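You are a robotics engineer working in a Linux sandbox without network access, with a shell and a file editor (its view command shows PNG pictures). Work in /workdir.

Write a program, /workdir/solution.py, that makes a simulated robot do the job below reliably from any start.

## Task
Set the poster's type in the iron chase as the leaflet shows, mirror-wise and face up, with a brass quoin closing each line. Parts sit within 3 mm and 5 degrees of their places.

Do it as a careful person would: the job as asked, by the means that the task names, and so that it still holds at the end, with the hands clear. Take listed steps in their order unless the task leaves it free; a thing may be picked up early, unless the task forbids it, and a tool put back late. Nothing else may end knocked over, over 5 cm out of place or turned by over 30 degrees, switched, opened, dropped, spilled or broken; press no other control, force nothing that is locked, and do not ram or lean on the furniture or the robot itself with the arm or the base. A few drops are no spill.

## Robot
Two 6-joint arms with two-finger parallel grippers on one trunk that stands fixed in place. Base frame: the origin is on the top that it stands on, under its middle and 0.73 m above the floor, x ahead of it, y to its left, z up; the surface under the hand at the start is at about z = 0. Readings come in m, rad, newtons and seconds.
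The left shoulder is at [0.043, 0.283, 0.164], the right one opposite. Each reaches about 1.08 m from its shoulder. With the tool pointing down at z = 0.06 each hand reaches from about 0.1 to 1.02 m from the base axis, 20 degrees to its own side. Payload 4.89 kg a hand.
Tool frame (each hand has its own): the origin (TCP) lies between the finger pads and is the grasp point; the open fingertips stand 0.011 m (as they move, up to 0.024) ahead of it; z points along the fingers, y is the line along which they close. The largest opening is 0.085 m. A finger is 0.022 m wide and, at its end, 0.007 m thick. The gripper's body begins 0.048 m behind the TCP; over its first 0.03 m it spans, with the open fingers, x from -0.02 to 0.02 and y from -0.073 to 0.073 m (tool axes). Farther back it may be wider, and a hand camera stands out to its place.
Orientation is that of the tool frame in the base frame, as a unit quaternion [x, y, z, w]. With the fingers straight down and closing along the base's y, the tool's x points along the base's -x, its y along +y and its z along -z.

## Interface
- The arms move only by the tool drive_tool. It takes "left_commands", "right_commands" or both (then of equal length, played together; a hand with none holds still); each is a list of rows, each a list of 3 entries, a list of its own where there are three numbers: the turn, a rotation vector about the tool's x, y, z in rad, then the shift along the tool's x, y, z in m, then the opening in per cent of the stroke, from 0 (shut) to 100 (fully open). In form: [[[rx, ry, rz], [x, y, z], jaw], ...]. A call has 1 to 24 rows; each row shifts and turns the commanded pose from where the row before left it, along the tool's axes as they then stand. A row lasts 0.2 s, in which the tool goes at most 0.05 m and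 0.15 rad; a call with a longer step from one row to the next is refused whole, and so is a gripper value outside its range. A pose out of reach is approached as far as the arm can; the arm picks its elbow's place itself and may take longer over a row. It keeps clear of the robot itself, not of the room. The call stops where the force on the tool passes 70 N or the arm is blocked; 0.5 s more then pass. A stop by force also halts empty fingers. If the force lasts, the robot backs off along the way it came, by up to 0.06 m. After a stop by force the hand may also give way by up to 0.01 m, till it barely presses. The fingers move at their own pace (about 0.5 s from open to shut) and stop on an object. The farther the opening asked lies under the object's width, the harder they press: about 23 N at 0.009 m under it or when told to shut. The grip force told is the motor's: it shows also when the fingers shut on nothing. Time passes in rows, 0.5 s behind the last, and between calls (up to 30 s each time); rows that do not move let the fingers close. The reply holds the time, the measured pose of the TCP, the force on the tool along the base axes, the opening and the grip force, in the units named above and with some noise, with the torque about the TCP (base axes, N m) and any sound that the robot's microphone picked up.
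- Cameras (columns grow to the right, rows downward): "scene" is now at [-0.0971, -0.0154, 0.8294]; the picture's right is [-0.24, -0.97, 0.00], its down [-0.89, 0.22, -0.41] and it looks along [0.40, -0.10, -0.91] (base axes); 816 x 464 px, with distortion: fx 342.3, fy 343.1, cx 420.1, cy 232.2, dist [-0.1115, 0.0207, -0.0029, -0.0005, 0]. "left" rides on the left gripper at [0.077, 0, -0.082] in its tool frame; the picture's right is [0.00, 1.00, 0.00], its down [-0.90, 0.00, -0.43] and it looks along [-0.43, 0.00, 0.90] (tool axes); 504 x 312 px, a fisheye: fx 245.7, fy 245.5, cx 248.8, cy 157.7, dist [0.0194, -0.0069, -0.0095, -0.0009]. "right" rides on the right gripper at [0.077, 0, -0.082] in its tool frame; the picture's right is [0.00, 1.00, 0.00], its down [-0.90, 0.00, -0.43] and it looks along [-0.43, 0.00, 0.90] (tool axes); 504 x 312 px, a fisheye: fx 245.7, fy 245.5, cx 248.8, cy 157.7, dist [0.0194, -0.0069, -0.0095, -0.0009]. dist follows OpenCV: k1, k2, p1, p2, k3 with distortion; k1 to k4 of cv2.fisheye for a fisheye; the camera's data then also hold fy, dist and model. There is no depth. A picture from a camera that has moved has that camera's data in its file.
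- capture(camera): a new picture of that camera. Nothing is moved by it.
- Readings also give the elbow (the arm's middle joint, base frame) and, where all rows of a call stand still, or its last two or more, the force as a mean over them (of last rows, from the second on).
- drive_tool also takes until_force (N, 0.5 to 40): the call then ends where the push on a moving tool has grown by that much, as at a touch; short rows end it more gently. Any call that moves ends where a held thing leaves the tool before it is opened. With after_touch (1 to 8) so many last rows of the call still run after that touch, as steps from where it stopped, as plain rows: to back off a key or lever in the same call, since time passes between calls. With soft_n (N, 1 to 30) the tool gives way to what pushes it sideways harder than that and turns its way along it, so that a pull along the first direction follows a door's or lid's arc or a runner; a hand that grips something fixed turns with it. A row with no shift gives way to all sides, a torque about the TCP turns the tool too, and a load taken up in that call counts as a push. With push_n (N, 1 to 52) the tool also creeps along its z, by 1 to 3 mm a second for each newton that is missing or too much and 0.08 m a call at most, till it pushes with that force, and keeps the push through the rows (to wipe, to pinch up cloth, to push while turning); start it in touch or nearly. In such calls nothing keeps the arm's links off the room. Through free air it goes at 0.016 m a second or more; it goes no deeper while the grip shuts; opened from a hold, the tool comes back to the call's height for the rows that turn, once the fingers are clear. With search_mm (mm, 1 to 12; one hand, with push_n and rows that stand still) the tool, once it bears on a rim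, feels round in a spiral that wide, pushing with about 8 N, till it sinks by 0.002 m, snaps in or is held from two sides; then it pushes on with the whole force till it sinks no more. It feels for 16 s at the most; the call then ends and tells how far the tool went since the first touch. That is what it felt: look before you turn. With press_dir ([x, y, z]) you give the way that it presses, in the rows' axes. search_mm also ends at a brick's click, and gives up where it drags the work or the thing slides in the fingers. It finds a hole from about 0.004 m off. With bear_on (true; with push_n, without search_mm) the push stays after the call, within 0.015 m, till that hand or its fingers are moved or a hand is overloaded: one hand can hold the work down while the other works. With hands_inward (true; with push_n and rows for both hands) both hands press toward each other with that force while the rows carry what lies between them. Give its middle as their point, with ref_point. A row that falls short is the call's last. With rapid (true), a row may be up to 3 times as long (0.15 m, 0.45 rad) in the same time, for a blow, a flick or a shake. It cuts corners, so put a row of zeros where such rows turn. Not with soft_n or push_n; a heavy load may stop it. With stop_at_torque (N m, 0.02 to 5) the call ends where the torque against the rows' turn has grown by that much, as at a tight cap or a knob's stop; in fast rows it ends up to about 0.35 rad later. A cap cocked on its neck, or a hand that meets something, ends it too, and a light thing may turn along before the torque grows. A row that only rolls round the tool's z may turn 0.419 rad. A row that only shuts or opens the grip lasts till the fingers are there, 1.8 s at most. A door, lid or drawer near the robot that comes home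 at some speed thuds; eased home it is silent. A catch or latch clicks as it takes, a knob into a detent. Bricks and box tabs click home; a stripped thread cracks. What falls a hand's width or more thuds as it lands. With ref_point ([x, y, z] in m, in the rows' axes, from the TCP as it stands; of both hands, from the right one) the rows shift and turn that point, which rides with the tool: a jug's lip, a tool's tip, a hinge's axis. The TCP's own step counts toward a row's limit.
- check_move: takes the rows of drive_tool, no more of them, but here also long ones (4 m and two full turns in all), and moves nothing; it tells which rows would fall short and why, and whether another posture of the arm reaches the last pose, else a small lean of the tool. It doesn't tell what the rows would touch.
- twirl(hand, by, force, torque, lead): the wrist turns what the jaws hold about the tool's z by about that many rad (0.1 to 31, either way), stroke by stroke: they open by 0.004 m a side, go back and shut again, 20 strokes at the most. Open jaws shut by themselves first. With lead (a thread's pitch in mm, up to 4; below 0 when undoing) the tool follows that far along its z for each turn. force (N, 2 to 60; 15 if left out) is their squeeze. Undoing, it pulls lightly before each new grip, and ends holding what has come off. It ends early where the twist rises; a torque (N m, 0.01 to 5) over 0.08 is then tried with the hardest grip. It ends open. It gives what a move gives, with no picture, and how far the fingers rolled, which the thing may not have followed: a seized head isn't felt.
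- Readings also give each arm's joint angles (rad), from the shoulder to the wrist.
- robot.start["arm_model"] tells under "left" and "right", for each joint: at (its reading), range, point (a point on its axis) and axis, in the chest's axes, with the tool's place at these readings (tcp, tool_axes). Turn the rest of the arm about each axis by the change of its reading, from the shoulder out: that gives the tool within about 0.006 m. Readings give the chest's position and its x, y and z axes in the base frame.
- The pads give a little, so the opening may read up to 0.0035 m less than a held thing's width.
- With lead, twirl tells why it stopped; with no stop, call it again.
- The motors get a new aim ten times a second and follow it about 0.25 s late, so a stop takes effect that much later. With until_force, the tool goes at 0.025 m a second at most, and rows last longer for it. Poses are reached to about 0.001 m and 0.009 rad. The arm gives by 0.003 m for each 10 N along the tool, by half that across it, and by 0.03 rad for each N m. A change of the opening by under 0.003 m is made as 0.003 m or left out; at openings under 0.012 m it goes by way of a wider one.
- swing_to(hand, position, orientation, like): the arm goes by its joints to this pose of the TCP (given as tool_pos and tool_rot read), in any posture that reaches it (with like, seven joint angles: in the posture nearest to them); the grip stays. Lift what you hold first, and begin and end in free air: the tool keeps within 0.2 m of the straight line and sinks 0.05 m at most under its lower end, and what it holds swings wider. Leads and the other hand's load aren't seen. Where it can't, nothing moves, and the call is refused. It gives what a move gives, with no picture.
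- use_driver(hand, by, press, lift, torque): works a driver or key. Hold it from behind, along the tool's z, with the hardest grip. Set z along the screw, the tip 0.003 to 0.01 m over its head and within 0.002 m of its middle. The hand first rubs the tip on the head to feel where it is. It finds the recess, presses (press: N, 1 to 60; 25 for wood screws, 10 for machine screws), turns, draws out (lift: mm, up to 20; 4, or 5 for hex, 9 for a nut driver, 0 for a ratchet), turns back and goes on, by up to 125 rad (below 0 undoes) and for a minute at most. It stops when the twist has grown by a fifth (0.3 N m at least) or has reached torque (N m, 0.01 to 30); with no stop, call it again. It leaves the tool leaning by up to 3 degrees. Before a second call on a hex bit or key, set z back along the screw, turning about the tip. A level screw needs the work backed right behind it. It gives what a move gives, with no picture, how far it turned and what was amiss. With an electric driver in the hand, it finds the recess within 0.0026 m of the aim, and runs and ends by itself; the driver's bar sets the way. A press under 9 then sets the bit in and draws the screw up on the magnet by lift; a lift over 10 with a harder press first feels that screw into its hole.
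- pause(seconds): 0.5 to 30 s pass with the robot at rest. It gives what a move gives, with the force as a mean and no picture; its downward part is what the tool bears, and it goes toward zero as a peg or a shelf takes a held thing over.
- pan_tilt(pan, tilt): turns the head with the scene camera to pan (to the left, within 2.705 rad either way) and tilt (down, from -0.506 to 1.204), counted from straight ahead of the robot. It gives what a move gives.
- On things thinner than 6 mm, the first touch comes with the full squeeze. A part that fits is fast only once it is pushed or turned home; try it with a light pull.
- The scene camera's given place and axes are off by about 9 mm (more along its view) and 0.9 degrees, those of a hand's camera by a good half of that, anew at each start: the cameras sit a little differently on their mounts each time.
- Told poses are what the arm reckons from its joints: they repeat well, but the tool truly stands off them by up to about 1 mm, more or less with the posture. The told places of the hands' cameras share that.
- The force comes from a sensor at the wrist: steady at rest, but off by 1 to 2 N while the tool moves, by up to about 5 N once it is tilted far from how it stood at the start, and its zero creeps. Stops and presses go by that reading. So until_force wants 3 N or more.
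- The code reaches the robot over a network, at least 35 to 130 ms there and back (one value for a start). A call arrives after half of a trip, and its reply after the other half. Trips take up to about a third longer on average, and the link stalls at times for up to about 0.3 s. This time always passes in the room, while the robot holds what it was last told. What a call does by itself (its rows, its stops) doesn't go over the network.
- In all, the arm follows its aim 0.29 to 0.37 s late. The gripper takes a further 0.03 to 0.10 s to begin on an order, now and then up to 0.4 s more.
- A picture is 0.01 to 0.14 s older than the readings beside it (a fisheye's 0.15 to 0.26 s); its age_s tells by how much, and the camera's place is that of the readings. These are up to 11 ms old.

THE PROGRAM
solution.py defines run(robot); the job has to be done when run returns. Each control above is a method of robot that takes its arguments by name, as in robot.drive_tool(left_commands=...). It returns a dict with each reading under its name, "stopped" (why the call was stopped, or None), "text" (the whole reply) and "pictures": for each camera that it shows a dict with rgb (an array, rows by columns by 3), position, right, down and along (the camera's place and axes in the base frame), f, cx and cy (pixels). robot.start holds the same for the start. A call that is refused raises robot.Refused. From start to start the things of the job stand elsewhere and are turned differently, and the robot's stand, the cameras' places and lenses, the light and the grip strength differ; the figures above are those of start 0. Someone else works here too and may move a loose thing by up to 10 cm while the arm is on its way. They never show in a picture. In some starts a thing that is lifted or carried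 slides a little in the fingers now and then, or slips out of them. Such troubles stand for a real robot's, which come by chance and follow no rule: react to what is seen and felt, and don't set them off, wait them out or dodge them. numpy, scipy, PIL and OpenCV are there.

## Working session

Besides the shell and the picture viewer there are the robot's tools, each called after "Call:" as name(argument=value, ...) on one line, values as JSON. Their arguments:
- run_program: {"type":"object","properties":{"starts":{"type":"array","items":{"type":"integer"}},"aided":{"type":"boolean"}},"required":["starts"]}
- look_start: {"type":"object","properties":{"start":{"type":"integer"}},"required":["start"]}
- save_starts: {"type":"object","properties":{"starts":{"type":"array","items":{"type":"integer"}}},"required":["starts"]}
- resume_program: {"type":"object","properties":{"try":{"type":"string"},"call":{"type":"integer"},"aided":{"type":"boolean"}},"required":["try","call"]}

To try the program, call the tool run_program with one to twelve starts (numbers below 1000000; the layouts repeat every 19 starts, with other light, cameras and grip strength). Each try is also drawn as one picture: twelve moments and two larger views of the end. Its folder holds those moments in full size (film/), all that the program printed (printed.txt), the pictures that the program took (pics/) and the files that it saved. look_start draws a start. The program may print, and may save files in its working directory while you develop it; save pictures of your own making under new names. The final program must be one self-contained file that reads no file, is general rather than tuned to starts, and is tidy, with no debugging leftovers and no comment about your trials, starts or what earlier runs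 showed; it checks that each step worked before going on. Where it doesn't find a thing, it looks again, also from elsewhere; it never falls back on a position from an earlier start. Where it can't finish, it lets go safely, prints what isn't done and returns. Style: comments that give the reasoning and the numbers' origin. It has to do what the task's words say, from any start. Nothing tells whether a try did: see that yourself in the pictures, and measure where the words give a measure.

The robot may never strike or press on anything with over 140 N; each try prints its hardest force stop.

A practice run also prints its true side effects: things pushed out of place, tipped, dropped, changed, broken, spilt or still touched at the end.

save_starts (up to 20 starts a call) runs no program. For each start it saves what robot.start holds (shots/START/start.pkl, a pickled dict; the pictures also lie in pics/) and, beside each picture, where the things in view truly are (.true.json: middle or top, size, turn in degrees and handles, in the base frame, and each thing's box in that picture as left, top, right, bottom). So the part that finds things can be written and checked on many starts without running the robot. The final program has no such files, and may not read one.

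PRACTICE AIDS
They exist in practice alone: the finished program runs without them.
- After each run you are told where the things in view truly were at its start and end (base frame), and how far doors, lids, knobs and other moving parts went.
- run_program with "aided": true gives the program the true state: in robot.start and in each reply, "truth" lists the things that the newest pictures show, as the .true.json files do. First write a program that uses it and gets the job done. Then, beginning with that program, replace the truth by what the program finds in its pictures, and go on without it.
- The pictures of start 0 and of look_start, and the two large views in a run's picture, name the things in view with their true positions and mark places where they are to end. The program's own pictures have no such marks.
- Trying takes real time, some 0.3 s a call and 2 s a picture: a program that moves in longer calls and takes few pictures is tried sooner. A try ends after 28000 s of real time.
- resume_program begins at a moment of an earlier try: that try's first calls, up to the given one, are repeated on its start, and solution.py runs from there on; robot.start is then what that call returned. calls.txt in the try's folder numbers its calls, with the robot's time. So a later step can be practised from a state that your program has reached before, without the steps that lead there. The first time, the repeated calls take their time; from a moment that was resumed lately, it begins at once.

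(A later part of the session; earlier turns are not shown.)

```bash
cd /workdir && sed -n 900,1300p solution.py
```

```text
    for _ in range(30):
        warm = read_at(unexplained(view, [*known, *parts], chase, 2), pixels)
        promise = cv2.GaussianBlur(warm * wanted, (0, 0), 2.5) * wanted
        if promise.max() < 0.06:  # an upright letter gives 0.15 or more
            break
        spot = spots[np.unravel_index(promise.argmax(), promise.shape)]
        wanted &= np.linalg.norm(spots - spot, axis=-1) > 0.012
        part = identify(view, spot, [*known, *parts], chase)
        if part.match < GOOD_MATCH and np.linalg.norm(part.pose[:3, 3] - spot) > 0.008:
            part = identify(view, part.pose[:3, 3], [*known, *parts], chase)
        parts.append(part)
    # The first of two neighbours was fitted while the second was not known.
    for i, part in enumerate(parts):
        if any(np.linalg.norm(part.middle() - later.middle()) < 0.07 for later in parts[i + 1:]):
            parts[i] = identify(view, part.pose[:3, 3], [*known, *parts[:i], *parts[i + 1:]], chase)
    # One that is partly hidden may be misread, so it only counts as something that is in the way.
    return [part if view.clear(part.corners()[1::2]).all() else replace(part, match=0.0) for part in parts]


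# ---------------------------------------------------------------------------------------------------------------
# Looking round, and keeping track of what lies where
# ---------------------------------------------------------------------------------------------------------------

CAMERA_IN_TOOL = np.array([0.077, 0.0, -0.082])
CLEAR_SIGHT = 0.25  # how far the middle of the picture above the fingers lies from the tool's z
SPOTS = grid((-0.1, 0.72), (-0.64, 0.64), 0.004)  # the table


def near(point, radius):
    return np.linalg.norm((SPOTS - point)[..., :2], axis=-1) < radius


def strongest(values, where, blur):
    """The spot at which a map over the table is highest once blurred (by so many cells), and how high."""
    values = cv2.GaussianBlur(np.float32(values * where), (0, 0), blur) * where
    return SPOTS.reshape(-1, 3)[values.argmax()], values.max()


@dataclass
class Held:
    hand: str
    kind: str
    hold: np.ndarray  # the tool's pose in the part's frame
    span: float  # the part's width between the fingers
    for_setting: bool

    def at(self, tool):
        return Part(self.kind, tool @ np.linalg.inv(self.hold))


class Eyes:
    def __init__(self, bot):
        self.bot = bot
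        self.mounts = {camera: np.zeros(6) for camera in (*HANDS, "scene")}
        self.chase, self.held = None, None
        self.loose, self.set = [], {}  # the set parts by their number in PLACES
        self.seen = np.zeros(SPOTS.shape[:2], bool)
        self.suspect = np.zeros(SPOTS.shape[:2])  # warm colour that no known part accounts for

    def screens(self, camera, postures=None):
        """Balls that stand for what hides the table from a camera; the guard's capsules less its 15 mm of margin."""
        balls = [np.c_[np.linspace(a, b, 12), np.full(12, r)] for a, b, r in POST[:2]]
        balls.append(np.c_[np.linspace((-0.08, 0, 0.095), (0.05, 0, 0.095), 6), np.full(6, 0.032)])
        for hand in HANDS:
            arm = Skeleton(hand, (postures or {}).get(hand, self.bot.posture(hand)))
            centres, radii = arm.balls(arm.trunk + arm.limb + arm.wrist, count=8)
            balls.append(np.c_[centres[0], radii - 0.015])
            centres, radii = arm.balls([], HAND_BALLS[:8] if hand == camera else HAND_BALLS)
            balls.append(np.c_[centres[0], radii])
            if self.held and self.held.hand == hand:
                part = self.held.at(arm.tool[0])
                balls += [np.r_[part.middle() + y * part.pose[:3, 1], 0.02] for y in (-0.011, 0.011)]
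        return np.vstack(balls)

    def picture(self, camera):
        if camera in HANDS:
            self.bot.settle(camera)  # a hand's picture is up to 0.26 s old
        picture = self.bot.robot.capture(camera=camera)["pictures"][camera]
        return View(picture, self.mounts[camera], self.screens(camera))

    def go_and_look(self, point, distance, hands=HANDS, yaw=None, slant=0.0):
        """Takes a hand's picture of a point, from about the wished side and slant, or else the handiest one."""
        bot, options = self.bot, []
        sight = np.array([-np.sin(CLEAR_SIGHT), 0, np.cos(CLEAR_SIGHT)])
        for hand, this_yaw, this_slant in product(hands, np.radians(np.arange(0, 360, 22.5)), (0, 0.25, 0.5, 0.7)):
            pose = (shift(*point) @ turn(z=this_yaw) @ turn(y=CLEAR_SIGHT - this_slant) @ DOWN
                    @ shift(*-distance * sight - CAMERA_IN_TOOL))
            posture = posture_of(hand, pose)
            if posture is not None:
                effort = np.abs(posture - bot.posture(hand)) @ POSTURE_SCALE
                off_side = 0 if yaw is None else abs(wrap(this_yaw - yaw))
                options.append((2 * abs(this_slant - slant) + off_side + effort * (1 if yaw is None else 0.1), hand, pose))
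        for _, hand, pose in sorted(options, key=lambda option: option[0]):
            park = bot.park_for(hand, [pose], 0.03)
            if park is None or bot.room(hand, park).gap(posture_of(hand, pose), TRAVEL_FLOOR)[0] < 0.005:
                continue
            screens = self.screens(hand, {hand: posture_of(hand, pose), HANDS[hand == "left"]: park})
            round_it = point + 0.02 * np.array([(1, 0, 0), (-1, 0, 0), (0, 1, 0), (0, -1, 0)])
            if in_sight(outer(pose, CAMERA_IN_TOOL), round_it, screens).all():
                with suppress(NoWay):
                    bot.make_way(hand, park)
                    bot.travel(hand, pose)
                    return self.picture(hand)
        return None

    # --- the chase and the leaflet ---

    def get_bearings(self):
        """Finds the chase and the leaflet with the head's camera, then measures them and the cameras' errors."""
        bot = self.bot
        for pan, tilt in ((0.0, 1.15), (0.3, 1.0), (-0.3, 1.0), (0.0, 1.2)):
            bot.robot.pan_tilt(pan=pan, tilt=tilt)
            scene = self.picture("scene")
            leaflet, rough = find_leaflet(scene), find_chase(scene, grid((0.1, 0.55), (-0.4, 0.4), 0.012))
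            if leaflet is not None and rough is not None:
                break
        else:
            raise Trouble("the chase or the leaflet is not to be seen")
        bot.leaflet, self.chase = leaflet, rough
        views = [view for hand in HANDS for view in self.calibrate(hand)]
        if close_to(rough, self.chase, 0.035, 0.1):  # any more is not the head camera's error: the chase was moved
            correction = self.chase @ np.linalg.inv(rough)
            self.mounts["scene"] = np.r_[step_between(scene.told, correction @ scene.told)[::-1]]
            bot.leaflet = correction @ leaflet
        view = self.go_and_look(outer(bot.leaflet, (-0.02, 0, 0)), 0.36, yaw=0.0, slant=0.25)
        if view and (leaflet := find_leaflet(view)) is not None:
            bot.leaflet = leaflet
        for view in filter(None, (views[0], views[-1], view)):
            self.take_in(view)

    def calibrate(self, hand):
        """The told place of a hand's camera is off by up to a centimetre. Views of the chase from all round tell how."""
        toward = self.chase[:3, 3] - ARM_FOOT * MIRROR[hand]
        views, chases = [], []
        wishes = [(1.6, 0.5, 0.26), (0.0, 0.0, 0.3), (0.0, 0.5, 0.21), (-0.8, 0.0, 0.2), (-1.6, 0.25, 0.3),
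                  (0.8, 0.25, 0.24), (-0.8, 0.5, 0.28), (0.4, 0.0, 0.25)]
        for side, slant, distance in 2 * wishes:
            view = self.go_and_look(outer(self.chase, RAIL_Z * UP), distance, [hand], np.arctan2(*toward[1::-1]) + side, slant)
            chase = view and find_chase(view, outer(self.chase, grid((-0.12, 0.12), (-0.12, 0.12), 0.012)))
            if chase is not None:
                views.append(view)
                chases.append(align_chase(view, chase)[0])
            if len(views) >= 5:
                mount, chase, error = calibrate(views, chases)
                # A sound fit leaves about 0.2 pixels, and every view agrees with it unless the chase was moved.
                if error < 0.5 and all(close_to(chase, alone, 0.02, 0.1) for alone in chases):
                    self.mounts[hand], self.chase = mount, chase
                    return views
                self.chase = chases[-1]
                del views[0], chases[0]
        raise Trouble(f"the {hand} camera's views of the chase do not agree")

    def measure_chase(self, view, guess):
        """Measures the chase anew, and tells whether the picture bears the guess out."""
        chase, support = align_chase(view, guess)
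        if support < 0.45:  # a wrong pose gives up to 0.3
            return False
        for part in self.set.values():
            part.pose = chase @ np.linalg.inv(self.chase) @ part.pose
        self.chase = chase
        # Set parts pass for loose ones till it is noticed that the chase has been moved.
        self.loose = [part for part in self.loose if not part.upright() or box_distance(inner(chase, part.middle()), CHASE_HALF) > 0]
        return True

    def view_chase(self, hands=HANDS):
        """A picture of the whole chase, which is measured in it, and sought if it has been moved."""
        for distance, slant in ((0.25, 0.0), (0.34, 0.25), (0.3, 0.5), (0.42, 0.0)):
            view = self.go_and_look(outer(self.chase, RAIL_Z * UP), distance, hands, slant=slant)
            if view and self.measure_chase(view, self.chase):
                return view
            guess = view and find_chase(view, outer(self.chase, grid((-0.15, 0.15), (-0.15, 0.15), 0.012)))
            if guess is not None:
                self.measure_chase(view, guess)  # the next picture is aimed at it and has to agree
        raise Trouble("the chase is not to be seen")

    # --- single parts ---

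    def slid(self, view):
        """How far the held part has slid down in the fingers."""
        taken = self.held.at(self.bot.pose(self.held.hand))
        patch = Patch(view, taken.middle(), 1 * MM, 0.04, self.known(), self.chase)
        trials = [Part(taken.kind, taken.pose @ shift(z=-down * MM)) for down in (-4, 0, 4, 8, 12, 16)]
        part = min(trials, key=lambda trial: refine([patch], trial, SLIDING))
        return -inner(taken.pose, part.pose[:3, 3])[2]

    def in_place(self, views, part):
        """Whether pictures show this part in the chase, within the task's 3 mm and 5 degrees. Several tell its height."""
        seen = replace(part)
        patches = [Patch(view, part.middle(), 1 * MM, 0.03, self.known(), self.chase) for view in views]
        if patches:
            refine(patches, seen, STANDING + SLIDING * (len(views) > 1))
        return bool(patches) and seen.match > 0.7 and seen.sits_as(part)  # an empty place gives up to 0.45

    # --- the loose parts ---

    def known(self):
        return [part for part in (*self.set.values(), *self.loose) if part.match >= GOOD_MATCH]

    def open_to(self, view):
        """The spots that a picture shows. Those behind the leaflet are not, and the blocks printed on it are none."""
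        shown = view.clear(SPOTS + 0.012 * UP)
        rays = SPOTS[shown] + np.linspace(0, 0.8, 12)[:, None, None] * (view.eye - SPOTS[shown])
        shown[shown] = easel_distance(self.bot.leaflet, rays).min(axis=0) > 0.004
        return shown

    def survey(self, view, shown, margin):
        warm = unexplained(view, self.known(), self.chase, margin)
        self.suspect[shown] = view.sample(warm, SPOTS[shown] + 0.015 * UP)

    def take_in(self, view):
        """Brings the list of loose parts up to date with what a hand's picture shows well; returns those it shows."""
        shown, offsets = self.open_to(view), SPOTS - view.eye
        # Letters are read safely up to 48 degrees from the vertical and 0.48 m away.
        shown &= (np.linalg.norm(offsets[..., :2], axis=-1) < 1.1 * view.eye[2]) & (np.linalg.norm(offsets, axis=-1) < 0.48)
        wanted = shown & (box_distance(inner(self.chase, SPOTS), CHASE_HALF) > 0.008)
        others = [part for part in self.known() if not part.upright()]
        others += [self.held.at(self.bot.pose(self.held.hand))] if self.held else []
        found = find_parts(view, SPOTS, wanted, others, self.chase)
        # A part's whole face is in the picture where its middle lies 28 mm inside what is shown.
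        core = cv2.erode(np.uint8(shown), cv2.getStructuringElement(cv2.MORPH_ELLIPSE, (15, 15))) > 0
        for old in [part for part in self.loose if part.upright()]:
            gap, new = min(((np.linalg.norm(new.middle() - old.middle()), new) for new in found),
                           key=lambda entry: entry[0], default=(np.inf, old))
            if gap < (0.018 if new.match else 0.03):
                if not new.match or (gap < 0.005 and old.detail * old.match ** 8 > 1.3 * new.detail * new.match ** 8):
                    found[found.index(new)] = old
                elif new.kind == old.kind and new.sits_as(old, 0.008, 0.1):  # the two pictures bear each other out
                    new.match = max(new.match, old.match)
                self.loose.remove(old)
            elif core[near(old.middle(), 0.004)].any():
                self.loose.remove(old)
        self.loose += found
        self.seen |= shown
        self.survey(view, shown, 3)
        return found

    def look_at(self, point, distance, **wishes):
        view = self.go_and_look(point, distance, **wishes)
        return self.take_in(view) if view else []

    def views_round(self, point):
        return list(filter(None, (self.go_and_look(point * (1, 1, 0) + 0.015 * UP, 0.24, yaw=yaw, slant=0.7)
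                                  for yaw in np.radians([120, 0, -120]))))

    def examine(self, point, kinds):
        """Looks at a point from three sides for a part of these kinds that lies anyhow. Returns it, or None."""
        views = self.views_round(point)
        if len(views) < 2:
            return None
        self.loose = [part for part in self.loose if np.linalg.norm((part.middle() - point)[:2]) > 0.02]
        for view in views:
            self.take_in(view)
        self.loose = [part for part in self.loose if np.linalg.norm((part.middle() - point)[:2]) > 0.02]
        part = max((locate_fallen(views, kind, point, self.known(), self.chase) for kind in kinds), key=lambda part: part.match)
        if part.match < GOOD_MATCH or any(other.distance(part.middle()) < 0 for other in self.known()):
            return None
        if part.pose[2, 2] > 0.99 and abs(part.pose[2, 3]) < 3 * MM:
            part.pose = flat(*part.pose[:2, 3], yaw_of(part.pose))
        self.loose = [other for other in self.loose if other in self.known() or other.distance(part.middle()) > 0.015] + [part]
        self.suspect[near(part.middle(), 0.035)] = 0
        return part

    def find_again(self, kind, point):
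        """Looks for a part that got away near a point. It may have tumbled, so one view is not trusted."""
        before = self.known()
        points = [part.middle() for part in self.look_at(point * (1, 1, 0), 0.3)
                  if all(np.linalg.norm(part.middle() - old.middle()) > 0.015 for old in before)]
        spot, strength = strongest(self.suspect, near(point, 0.15), 3)
        points = sorted(points + [spot] * int(strength > 0.03), key=lambda spot: np.linalg.norm(spot - point))
        return next(filter(None, (self.examine(spot, [kind]) for spot in points[:2] + [point])), None)

    def missing(self, kinds):
        return list(Counter(kinds) - Counter(part.kind for part in self.loose if part.match >= GOOD_MATCH))

    def search(self, kinds):
        """Looks round till loose parts of these kinds are known.

        First where the head's camera sees something, next closely at what stays unexplained or may have been
        misread, and last wherever no hand has looked yet.
        """
        if not self.missing(kinds):
            return
        scene = self.picture("scene")
        self.survey(scene, self.open_to(scene), 6)
        self.seen[:] = False
        on_table = easel_distance(self.bot.leaflet, SPOTS) > 0
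        to_view, to_examine, reread = on_table.copy(), on_table.copy(), []
        while missing := self.missing(kinds):
            new, new_strength = strongest(self.suspect, to_view, 3)
            odd, odd_strength = strongest(self.suspect, to_examine & self.seen, 3)
            unseen, unseen_share = strongest(1, on_table & to_view & ~self.seen, 8)
            counts = Counter(part.kind for part in self.known())
            doubtful = [part.middle() for part in self.loose
                        if (set(part.rivals) & set(missing) or counts[part.kind] > ALL_KINDS.count(part.kind))
                        and all(np.linalg.norm(part.middle() - point) > 0.02 for point in reread)]
            if new_strength > 0.04:
                to_view &= ~near(new, 0.03)
                self.look_at(new, 0.28)
            elif doubtful:
                reread.append(doubtful[0])
                self.look_at(doubtful[0], 0.18)
            elif odd_strength > 0.06:
                to_examine &= ~near(odd, 0.04)
                self.examine(odd, missing)
            elif unseen_share > 0.4:
                to_view &= ~near(unseen, 0.06)
                self.look_at(unseen, 0.35)
            else:
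                return


# ---------------------------------------------------------------------------------------------------------------
# Handling
# ---------------------------------------------------------------------------------------------------------------

FINGER_HALF_WIDTH, FINGER_THICKNESS = 11 * MM, 12 * MM
TRAVEL_OPENING = PART_LENGTH + 12 * MM
HOVER = 45 * MM  # from here the hand's camera sees a part whole, in front of the fingers
SQUEEZE = 9 * MM  # asking for this much less than a part's width gives the full 23 N
DEPTH = RAIL_Z - BED_Z
STICK_OUT = 7 * MM  # how far a part stands out below the fingers: enough to enter its channel, yet a deep hold
ENTRY_TILT = 0.13  # puts one end of a part 5.5 mm lower than the other
ENTRY_SIDE, ENTRY_GAP = 2.5 * MM, 4.5 * MM  # room left to the wall and to the part before; twice what the eyes may err
PRESS_OPENING = 21 * MM  # puts a fingertip on each half of a quoin
DETOUR_COST = 3.0  # for putting a part down once on the way; costs are roughly metres of travel
MAX_LEAN = 0.9  # of a hand that puts something down; any more brings its camera or wrist to the table
ATTEMPTS = 8


def tip_length(opening):
    """How far the fingertips stand ahead of the TCP, as felt on the table."""
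    return np.interp(opening / MM, (21, 30, 42, 51, 64, 85), (23.9, 23.2, 21.9, 20.6, 17.6, 10.8)) * MM


@dataclass(eq=False)
class Grip:
    pose: np.ndarray  # of the tool
    hold: np.ndarray  # the tool's pose in the part's frame
    span: float
    opening: float
    cost: float = 0.0
    for_setting: bool = False


@dataclass
class Option:
    cost: float
    hand: str
    park: np.ndarray  # where the other arm waits
    part: Part
    grip: Grip


def setting_grips(part):
    """By its ends, so that the fingers stay over the rails, and 2 mm back from the side that meets the line.

    The hand may lean along the line, which takes it clear of the robot's post or the leaflet.
    """
    flips = (0, np.pi) if part.kind in SAME_BOTH_WAYS else (0,)
    for lean, way, flip in product((0, 0.2, -0.2), (0, np.pi), flips if part.upright() else ()):
        overhang = FINGER_HALF_WIDTH + max(0.0, lean) * (BODY_Z - STICK_OUT) - WIDTH[part.kind] / 2
        hold = (shift(min(0.0, -overhang - 2 * MM), 0, STICK_OUT + abs(lean) * FINGER_HALF_WIDTH) @ turn(y=lean)
                @ turn(z=way) @ DOWN @ shift(z=-tip_length(PART_LENGTH)))
        yield Grip(part.pose @ turn(z=flip) @ hold, hold, PART_LENGTH, TRAVEL_OPENING, 6 * abs(lean), for_setting=True)


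def entry_for(kind):
    """How far from its place, along the line and across it, and how tilted a part comes down to the channel."""
    return (-2 * MM, 0.0, 0.0) if kind == "quoin" else (-ENTRY_GAP, -ENTRY_SIDE, ENTRY_TILT)


def best_rest(hold):
    """The best way (and how many more detours it means) to put a part down without the hand leaning too far."""
    detours = (0, 1, 1, 1, 1, 2)
    leans = [np.arccos(np.clip(-(rest @ hold)[2, 2], -1, 1)) for rest in RESTS]
    level = [abs((rest @ hold)[2, 1]) < 0.5 for rest in RESTS]  # the fingers must close sideways
    best = min(range(len(RESTS)), key=lambda i: (leans[i] > MAX_LEAN or not level[i], detours[i], leans[i]))
    return RESTS[best], detours[best]


def moving_grips(part):
    """Grips that serve to take a part from a tight spot, or to turn a tumbled one by a quarter toward face up.

    The fingers close across any two faces that are nearly upright. The hand may lean, and come in a little askew.
    """
    for axis, way, skew in product(range(3), (-1, 1), (0, 0.26, -0.26)):
        normal, span = way * part.pose[:3, axis], 2 * half_size(part.kind)[axis]
        if abs(normal[2]) > 0.65:
            continue
        facing = (shift(*part.middle()) @ turn(z=np.arctan2(normal[1], normal[0]) - np.pi / 2)
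                  @ turn(x=np.arcsin(normal[2])) @ turn(z=skew))
        opening = max(span + 12 * MM, np.ptp(part.corners() @ facing[:3, 1]) + 8 * MM)
        # The fingertips go to 6.5 mm under the part's middle; less deep, or off to a side, among things in the way.
        stances = [(lean, 0.0) for lean in (0, 0.25, -0.25, 0.5, -0.5, 0.75, -0.75, 0.95)] + [(0, 6 * MM), (0, -6 * MM)]
        for (lean, aside), higher in product(stances, np.array([0, 4, 8, 11]) * MM):
            tip = facing @ shift(aside, 0, higher - 6.5 * MM + FINGER_HALF_WIDTH * abs(np.sin(lean)))
            pose = tip @ turn(y=lean) @ DOWN @ shift(z=-tip_length(span))
            hold = np.linalg.inv(part.pose) @ pose
            yield Grip(pose, hold, span, opening, DETOUR_COST * (1 + 2 * best_rest(hold)[1])
                       + 2 * abs(lean) + 2 * abs(normal[2]) + 8 * abs(skew) + 300 * (higher + abs(aside)))
```

```bash
cd /workdir && sed -n 1300,1683p solution.py
```

```text
class Job:
    def __init__(self, robot):
        self.bot = Bot(robot)
        self.eyes = Eyes(self.bot)
        self.shunned = []  # (hand, pose) that did not work out
        self.failures = Counter()  # by the number of the place that was being filled
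        # After trouble, the chase or the set type may have been knocked, and the space may have rolled onto a side.
        self.to_inspect = self.to_gauge = False

    def open_places(self):
        return [number for number in range(len(PLACES)) if number not in self.eyes.set]

    # --- choosing ---

    def low_gap(self, pose, span, opening, part):
        """The hand's least distance from the table, the chase and the other parts as it comes down to a pose and closes."""
        across = (span / 2 - 2 * MM, opening / 2, opening / 2 + FINGER_THICKNESS)
        fingers = [(x, side * y, tip_length(opening) - back, 0) for x, side, y, back in
                   product(np.linspace(-1, 1, 4) * FINGER_HALF_WIDTH, (-1, 1), across, (0, 0.01, 0.02, 0.035))]
        balls = np.vstack([fingers, HAND_BALLS[4:]])
        centres = outer(pose, balls[:, :3])
        gaps = [centres[:, 2], box_distance(inner(self.eyes.chase, centres), (*CHASE_HALF, RAIL_Z))]
        gaps += [other.distance(centres) for other in (*self.eyes.loose, *self.eyes.set.values())
                 if other is not part and np.linalg.norm(other.pose[:2, 3] - pose[:2, 3]) < 0.2]
        return (np.min(gaps, axis=0) - balls[:, 3]).min()

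    def rate(self, hand, poses):
        """What it costs a hand to go through some poses (inf if it cannot), and where the other arm waits meanwhile."""
        for margin, cost in ((0.025, 0.0), (0.015, 0.7), (0.008, 2.0)):
            park = self.bot.park_for(hand, poses, margin)
            if park is not None:
                postures = [self.bot.posture(hand)] + [posture_of(hand, pose) for pose in poses]
                cost += np.abs(np.diff(postures, axis=0)).sum(axis=0) @ POSTURE_SCALE
                cost += np.abs(park - self.bot.posture(HANDS[hand == "left"])) @ POSTURE_SCALE / 2
                cost += 5 * sum(h == hand and close_to(pose, shunned, 0.01, 0.1) for h, shunned in self.shunned for pose in poses)
                return cost, park
        return np.inf, None

    def best_option(self, part, grips, best=None):
        """The cheapest way to take a part, unless the one given is cheaper. A setting grip must reach its place, too."""
        place = next((PLACES[number][1] for number in self.open_places() if PLACES[number][0] == part.kind), PLACES[-1][1])
        place = self.eyes.chase @ place @ shift(z=DEPTH - STICK_OUT)
        for grip in sorted(grips, key=lambda grip: grip.cost):
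            if best and grip.cost > best.cost:
                break
            gap = self.low_gap(grip.pose, grip.span, grip.opening, part)
            poses = [grip.pose @ shift(z=-HOVER), grip.pose, shift(z=HOVER) @ grip.pose]
            if grip.for_setting:
                poses += [shift(z=HOVER) @ place @ grip.hold, place @ grip.hold]
            for hand in HANDS * int(gap > 2 * MM):
                cost, park = self.rate(hand, poses)
                cost += grip.cost + 300 * max(0, 5 * MM - gap)
                if cost < (best.cost if best else np.inf):
                    best = Option(cost, hand, park, part, grip)
        return best

    def choose(self, kind):
        """The best way to a part of this kind: straight to the chase, by a detour, or else after moving a neighbour.

        A fallen part comes first, as it may lie in the way.
        """
        eyes, best = self.eyes, None
        eyes.search([kind])
        parts = [part for part in eyes.loose if part.kind == kind and part.match >= GOOD_MATCH]
        parts = [part for part in eyes.loose if not part.upright()][:1] or parts
        if not parts:
            raise Trouble(f"no {kind} is to be found")
        for grips_for, part in product((setting_grips, moving_grips), parts):
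            grips = grips_for(part)
            if part.kind == "space" and self.to_gauge:  # it is taken across first, if the fingers have room for that
                grips = [replace(grip, cost=grip.cost + 10 * (grip.span == PART_LENGTH)) for grip in grips if not grip.for_setting]
            best = self.best_option(part, grips, best)
        if best is None:
            for other in eyes.loose:
                if other not in parts and any(part.distance(other.middle()) < 0.06 for part in parts):
                    best = self.best_option(other, moving_grips(other), best)
        if best is None:
            eyes.loose = [part for part in eyes.loose if part not in parts]  # to be looked at afresh
            raise Trouble(f"no hand can take the {kind}")
        return best

    def choose_clearing(self, rest):
        """A free spot for the held part, best one from which it is easily taken again.

        Returns the part as it would lie there and the other arm's park, or None.
        """
        eyes, held = self.eyes, self.eyes.held
        spots = grid((0.1, 0.6), (-0.45, 0.45), 0.025, np.abs(rest[2, :3]) @ half_size(held.kind)).reshape(-1, 3)
        room = np.min([box_distance(inner(eyes.chase, spots), CHASE_HALF), easel_distance(self.bot.leaflet, spots) - 0.03,
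                       *(part.distance(spots) for part in eyes.loose)], axis=0)
        # A hand that has to lean to turn the part over needs more room than one that comes straight down.
        merit = np.minimum(room, 0.06 if rest[2, 2] == 1 else 0.12) - 0.1 * np.linalg.norm(spots - (0.38, 0, 0), axis=1)
        best_cost, best = np.inf, None
        for rank in range(20):
            spot = spots[np.argmax(merit - (room < 0.035))]
            if room[np.argmax(merit - (room < 0.035))] < 0.035 or best_cost < 3 + rank / 2 + 4 * (rest[2, 2] < 1):
                break
            room[np.linalg.norm(spots - spot, axis=1) < 0.04] = 0
            for yaw in np.radians(np.arange(0, 360, 45)):
                part = part_around(held.kind, spot, turn(z=yaw) @ rest)
                pose = part.pose @ held.hold
                cost, park = self.rate(held.hand, [pose @ shift(z=-HOVER), pose])
                if cost < best_cost and self.low_gap(shift(z=8 * MM) @ pose, held.span, held.span + 14 * MM, part) > 4 * MM:
                    option = self.best_option(part, (setting_grips if part.upright() else moving_grips)(part))
                    cost += option.cost if option else 30
                    if cost < best_cost:
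                        best_cost, best = cost, (part, park)
        return best

    # --- doing ---

    def go(self, hand, park, pose):
        try:
            self.bot.make_way(hand, park)
            self.bot.travel(hand, pose)
        except NoWay:
            self.shunned.append((hand, pose))
            raise

    def holding(self):
        """Empty fingers close to 9 mm under a part's width. Hanging by its letter it reads 5 mm under, askew 5 over."""
        held = self.eyes.held
        return (held is not None and self.bot.opening[held.hand] < held.span
                and -6.5 * MM < self.bot.width(held.hand) - held.span < (3 if held.for_setting else 9) * MM)

    def gauge_space(self):
        """The space is plain and only 1 mm wider than high. No picture tells which is which; the fingers read to 0.2 mm."""
        held = self.eyes.held
        width, other = self.bot.width(held.hand), WIDTH["space"] + PLAIN_HEIGHT["space"] - held.span
        self.to_gauge = width > WIDTH["space"] + 0.5 * MM  # then it is held askew
        if not self.to_gauge and abs(width - other) < abs(width - held.span):
            rolled = part_around("space", half_size("space") * UP, turn(y=np.pi / 2))
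            held.hold, held.span = np.linalg.inv(rolled.pose) @ held.hold, other

    def fetch(self, kind):
        """Takes a part, right after a close look: it may have been moved, or misread from afar."""
        bot, eyes, shown = self.bot, self.eyes, []
        for _ in range(ATTEMPTS):
            option = self.choose(kind)
            hand, part, grip = option.hand, option.part, option.grip
            hover = grip.pose @ shift(z=-HOVER)
            seen_from_hover = part.upright() and grip.pose[2, 2] < -0.96
            bot.opening[hand] = grip.opening
            if not part.upright() or part in shown and (close_to(bot.aim[hand], hover, 0.015, 0.3) or not seen_from_hover):
                break
            if seen_from_hover:
                self.go(hand, option.park, hover)
                shown = eyes.take_in(eyes.picture(hand))
            else:
                shown = eyes.look_at(part.middle(), 0.18) + [part]
        else:
            raise Trouble(f"no {kind} is where it seemed to be")
        self.go(hand, option.park, hover)
        bot.settle(hand)
        eyes.loose.remove(part)
        eyes.held = Held(hand, part.kind, grip.hold, grip.span, grip.for_setting)
        if bot.feel(hand, grip.pose, 5 * MM, 8):
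            self.shunned.append((hand, grip.pose))
            raise Trouble(f"the fingers met something on their way down to the {part.kind}")
        bot.set_fingers(hand, grip.span - SQUEEZE)
        if not self.holding():
            self.shunned.append((hand, grip.pose))
            raise Trouble(f"the fingers closed to {bot.width(hand) / MM:.0f} mm on the {part.kind}")
        # Straight up: a hand that leans would drag the part into what stands behind it.
        if bot.straight(hand, shift(z=HOVER) @ grip.pose, 0.015) or not self.holding():
            raise Trouble(f"the {part.kind} did not come up with the hand")
        if part.kind == "space" and self.to_gauge and grip.span < PART_LENGTH:
            self.gauge_space()

    def release(self):
        bot, held = self.bot, self.eyes.held
        bot.set_fingers(held.hand, max(held.span + 11 * MM, bot.width(held.hand) + 8 * MM))
        self.eyes.held = None
        bot.straight(held.hand, bot.aim[held.hand] @ shift(z=-HOVER), 0.015)

    def put_down(self):
        """Lays the held part on a free spot of the table, as near to face up as the hand can turn it."""
        bot, eyes, held = self.bot, self.eyes, self.eyes.held
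        for _ in range(ATTEMPTS):
            # Failing the best rest, the hand goes straight down and the part lies as it comes.
            as_it_comes = DOWN @ turn(*step_between(held.hold, np.eye(4))[0])
            clearing = self.choose_clearing(best_rest(held.hold)[0]) or self.choose_clearing(as_it_comes)
            if clearing is None:
                raise Trouble(f"there is no free spot for the {held.kind}")
            part, park = clearing
            pose = part.pose @ held.hold
            self.go(held.hand, park, pose @ shift(z=-HOVER))
            eyes.take_in(eyes.picture(held.hand))
            if all(other.distance(part.middle()) > 0.03 for other in eyes.loose):
                break
        # It may have slid down in the fingers by as much as they overlap it.
        if not bot.feel(held.hand, shift(z=6 * MM) @ pose, 4 * MM, 5):
            bot.feel(held.hand, shift(z=-6 * MM) @ pose, 1.5 * MM, 5)
        if not self.holding() or bot.pose(held.hand)[2, 3] > pose[2, 3] + 16 * MM:
            eyes.loose.append(replace(part, match=0.0))  # something seems to lie there
            raise Trouble(f"the {held.kind} did not get down to the table")
        self.release()
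        if part.upright() or part.kind == "space":  # a look would not tell how the space lies
            eyes.loose.append(replace(part, match=GOOD_MATCH))
        else:
            eyes.examine(part.middle(), [part.kind])

    def in_slot(self, held, place, side, x, y, z, tilt=0.0):
        """The tool's pose that has a held part so far off its place; y and the tilt count toward one wall."""
        return self.eyes.chase @ place @ shift(x, side * y, z) @ turn(x=-side * tilt) @ held.hold

    def bring_over(self, place, failures):
        """Brings the held part over its place, and makes sure of the chase and the hold there.

        Returns toward which of the channel's walls it is tilted (+1 or -1); after a failure, the other is preferred.
        """
        bot, eyes, held = self.bot, self.eyes, self.eyes.held
        x, y, tilt = entry_for(held.kind)

        def entry(side, z):
            return self.in_slot(held, place, side, x, y, z, tilt)

        for attempt in range(ATTEMPTS):
            ways = {side: self.rate(held.hand, [entry(side, HOVER), entry(side, DEPTH)]) for side in (1, -1)}
            side = min(ways, key=lambda side: ways[side][0] + 0.5 * (side == (-1) ** failures))
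            if ways[side][1] is None:
                held.for_setting = False
                raise Trouble(f"the {held.hand} hand does not reach the {held.kind}'s place")
            self.go(held.hand, ways[side][1], entry(side, HOVER))
            view = eyes.picture(held.hand)
            # From here the chase's ends may be out of sight; then a look from farther off has to do.
            if not eyes.measure_chase(view, eyes.chase) and attempt == 0:
                eyes.view_chase([held.hand])
            elif close_to(bot.aim[held.hand], entry(side, HOVER), 0.01, 0.2):
                # The entry copes with 4 mm. A picture that finds more every time is not believed; then touch decides.
                if self.holding() and (abs(eyes.slid(view)) < 4 * MM or failures % 3 == 2):
                    return side
                held.for_setting = False
                raise Trouble(f"the {held.kind} has slid in the fingers")
        raise Trouble("the chase does not stay in one place")

    def insert(self, place, side):
        """Sets the held part by touch, as the channel leaves it only 1 mm of play. Tells whether it felt seated.

        A block's low end dips into the channel and finds the wall; levelled there, it goes in till the fingers are
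        just above the rails, is pushed against the line and let go. A quoin's taper makes up for the eyes' error, so
        it goes in upright, closes the line and is pressed home with the fingertips.
        """
        bot, eyes, held = self.bot, self.eyes, self.eyes.held

        def feel(*goal, step=1 * MM, force=TOUCH_N):
            """Returns whether there was a touch, and the part's x, y and z as in_slot counts them."""
            touched = bot.feel(held.hand, self.in_slot(held, place, side, *goal), step, force)
            where = inner(eyes.chase @ place, held.at(bot.pose(held.hand)).pose[:3, 3]) * (1, side, 1)
            demand(eyes.held is None or self.holding(), "has left the fingers")
            return touched, where

        def demand(condition, complaint):
            if not condition:
                held.for_setting &= self.failures.total() % 2 == 0  # every other time, it is taken afresh
                raise Trouble(f"the {held.kind} {complaint}")

        (x, y, tilt), inside = entry_for(held.kind), DEPTH - STICK_OUT + 1.5 * MM
        demand(not feel(x, y, DEPTH + 12 * MM if held.kind == "quoin" else DEPTH + 5 * MM, tilt, step=4 * MM)[0], "met something above its place")
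        if held.kind == "quoin":
            z = feel(x, y, DEPTH - 3 * MM, step=2 * MM, force=6)[1][2]
            demand(z < DEPTH - 1 * MM, "does not go into its gap")
        else:
            touched, where = feel(x, y, DEPTH - 2 * MM, tilt, step=2 * MM)
            z = where[2] + 0.5 * MM * touched  # dragging on the rail would feel like the wall
            demand(z < DEPTH + 3 * MM, "does not dip into the channel")
            touched, where = feel(x, 4 * MM, z, tilt)
            demand(touched, "does not meet the channel's wall")
            y = where[1] - 0.3 * MM
            z = feel(x, y, inside, step=1.5 * MM, force=6)[1][2]
            demand(z < DEPTH - 1.5 * MM, "does not go into the channel")
        touched, where = feel(6 * MM, y, z, force=5)
        demand(touched and where[0] > -4 * MM, "does not meet the line where it should end")
        if held.kind != "quoin":
            self.release()
            return True
        feel(where[0] - 0.3 * MM, y, inside, force=6)
        self.release()
        bot.set_fingers(held.hand, PRESS_OPENING)
        top = PLAIN_HEIGHT["quoin"] - STICK_OUT + tip_length(PRESS_OPENING) - tip_length(PART_LENGTH)
        feel(0, 0, top + 7 * MM, step=4 * MM)
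        z = feel(0, 0, top - 5 * MM, step=1.5 * MM, force=12)[1][2]
        bot.opening[held.hand] = TRAVEL_OPENING
        bot.straight(held.hand, self.in_slot(held, place, side, 0, 0, HOVER), 0.015)
        return abs(z - top) < 2.5 * MM

    def confirm(self, number, views):
        """Counts a part as set if a picture shows it so, or else three from other sides. Raises Trouble if not."""
        eyes, (kind, place) = self.eyes, PLACES[number]
        part = Part(kind, eyes.chase @ place, 1.0)
        eyes.set.pop(number, None)
        if not eyes.in_place(views, part) and not eyes.in_place(eyes.views_round(part.middle()), part):
            found = eyes.find_again(kind, part.middle())
            if not (found and found.sits_as(part)):
                # There is no room to put it back unless the rest of its line comes out as well.
                eyes.loose += [eyes.set.pop(later) for later in sorted(eyes.set, reverse=True)
                               if later > number and PLACES[later][1][1, 3] == place[1, 3]]
                raise Trouble(f"the {kind} is not in its place")
            eyes.loose.remove(found)
        eyes.set[number] = part

    def inspect(self):
        eyes = self.eyes
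        view = eyes.view_chase()
        for number in sorted(eyes.set):
            self.confirm(number, [view])
        self.to_inspect = False

    def get_clear(self):
        """After trouble: takes the hands up from among the parts, and looks for a part that got away."""
        bot, eyes = self.bot, self.eyes
        lost = None if self.holding() else eyes.held
        if lost:
            eyes.held = None
            bot.set_fingers(lost.hand, max(lost.span + 11 * MM, bot.width(lost.hand) + 3 * MM))
        for hand in HANDS:
            low = TRAVEL_FLOOR + 0.025 - bot.aim[hand][2, 3]
            if low > 5 * MM:
                bot.straight(hand, bot.aim[hand] @ shift(z=-low), 0.01)
        if lost:
            eyes.find_again(lost.kind, lost.at(bot.aim[lost.hand]).middle())

    def fill(self, number):
        eyes, (kind, place) = self.eyes, PLACES[number]
        for _ in range(ATTEMPTS):
            if eyes.held and eyes.held.for_setting and eyes.held.kind == kind:
                hand = eyes.held.hand
                seated = self.insert(place, self.bring_over(place, self.failures[number]))
                view = eyes.picture(hand)
                if not eyes.measure_chase(view, eyes.chase):
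                    view = eyes.view_chase()
                return self.confirm(number, [view] if seated else [])
            if eyes.held:
                self.put_down()
            if self.to_inspect and all(part.upright() for part in eyes.loose):
                self.inspect()
            self.fetch(kind)
        raise Trouble(f"the {kind} cannot be taken by its ends")

    def do(self):
        bot, eyes = self.bot, self.eyes
        for hand in HANDS:  # the hands start about as high as the leaflet's top
            bot.opening[hand] = TRAVEL_OPENING
            bot.straight(hand, shift(z=0.06) @ bot.aim[hand])
            bot.travel(hand, PARKS[0])
        eyes.get_bearings()
        eyes.search(ALL_KINDS)
        while True:
            number = min(self.open_places(), default=None)
            try:
                self.get_clear()
                if number is None:
                    return self.inspect()
                self.fill(number)
            except Trouble as trouble:
                self.failures[number] += 1
                if self.failures[number] == ATTEMPTS:
                    raise
                self.to_inspect = self.to_gauge = True
                print(f"Trying again: {trouble}.")

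    def finish(self):
        """Lays down what a hand still holds, and takes both hands up and away."""
        for _ in range(2):
            with suppress(Trouble, self.bot.robot.Refused):
                self.get_clear()
                if self.eyes.held:
                    self.put_down()
        for hand in HANDS:
            with suppress(Trouble, self.bot.robot.Refused):
                self.bot.travel(hand, PARKS[0])


def run(robot):
    job = Job(robot)
    try:
        job.do()
    except (Trouble, robot.Refused) as trouble:
        print(f"Giving up: {trouble}.")
    job.finish()
    left = [f"{PLACES[number][0]} (line {1 + (number >= len(LINES[0]))})" for number in job.open_places()]
    print(f"Not set: {', '.join(left)}." if left else "Both lines are set and closed.")
```

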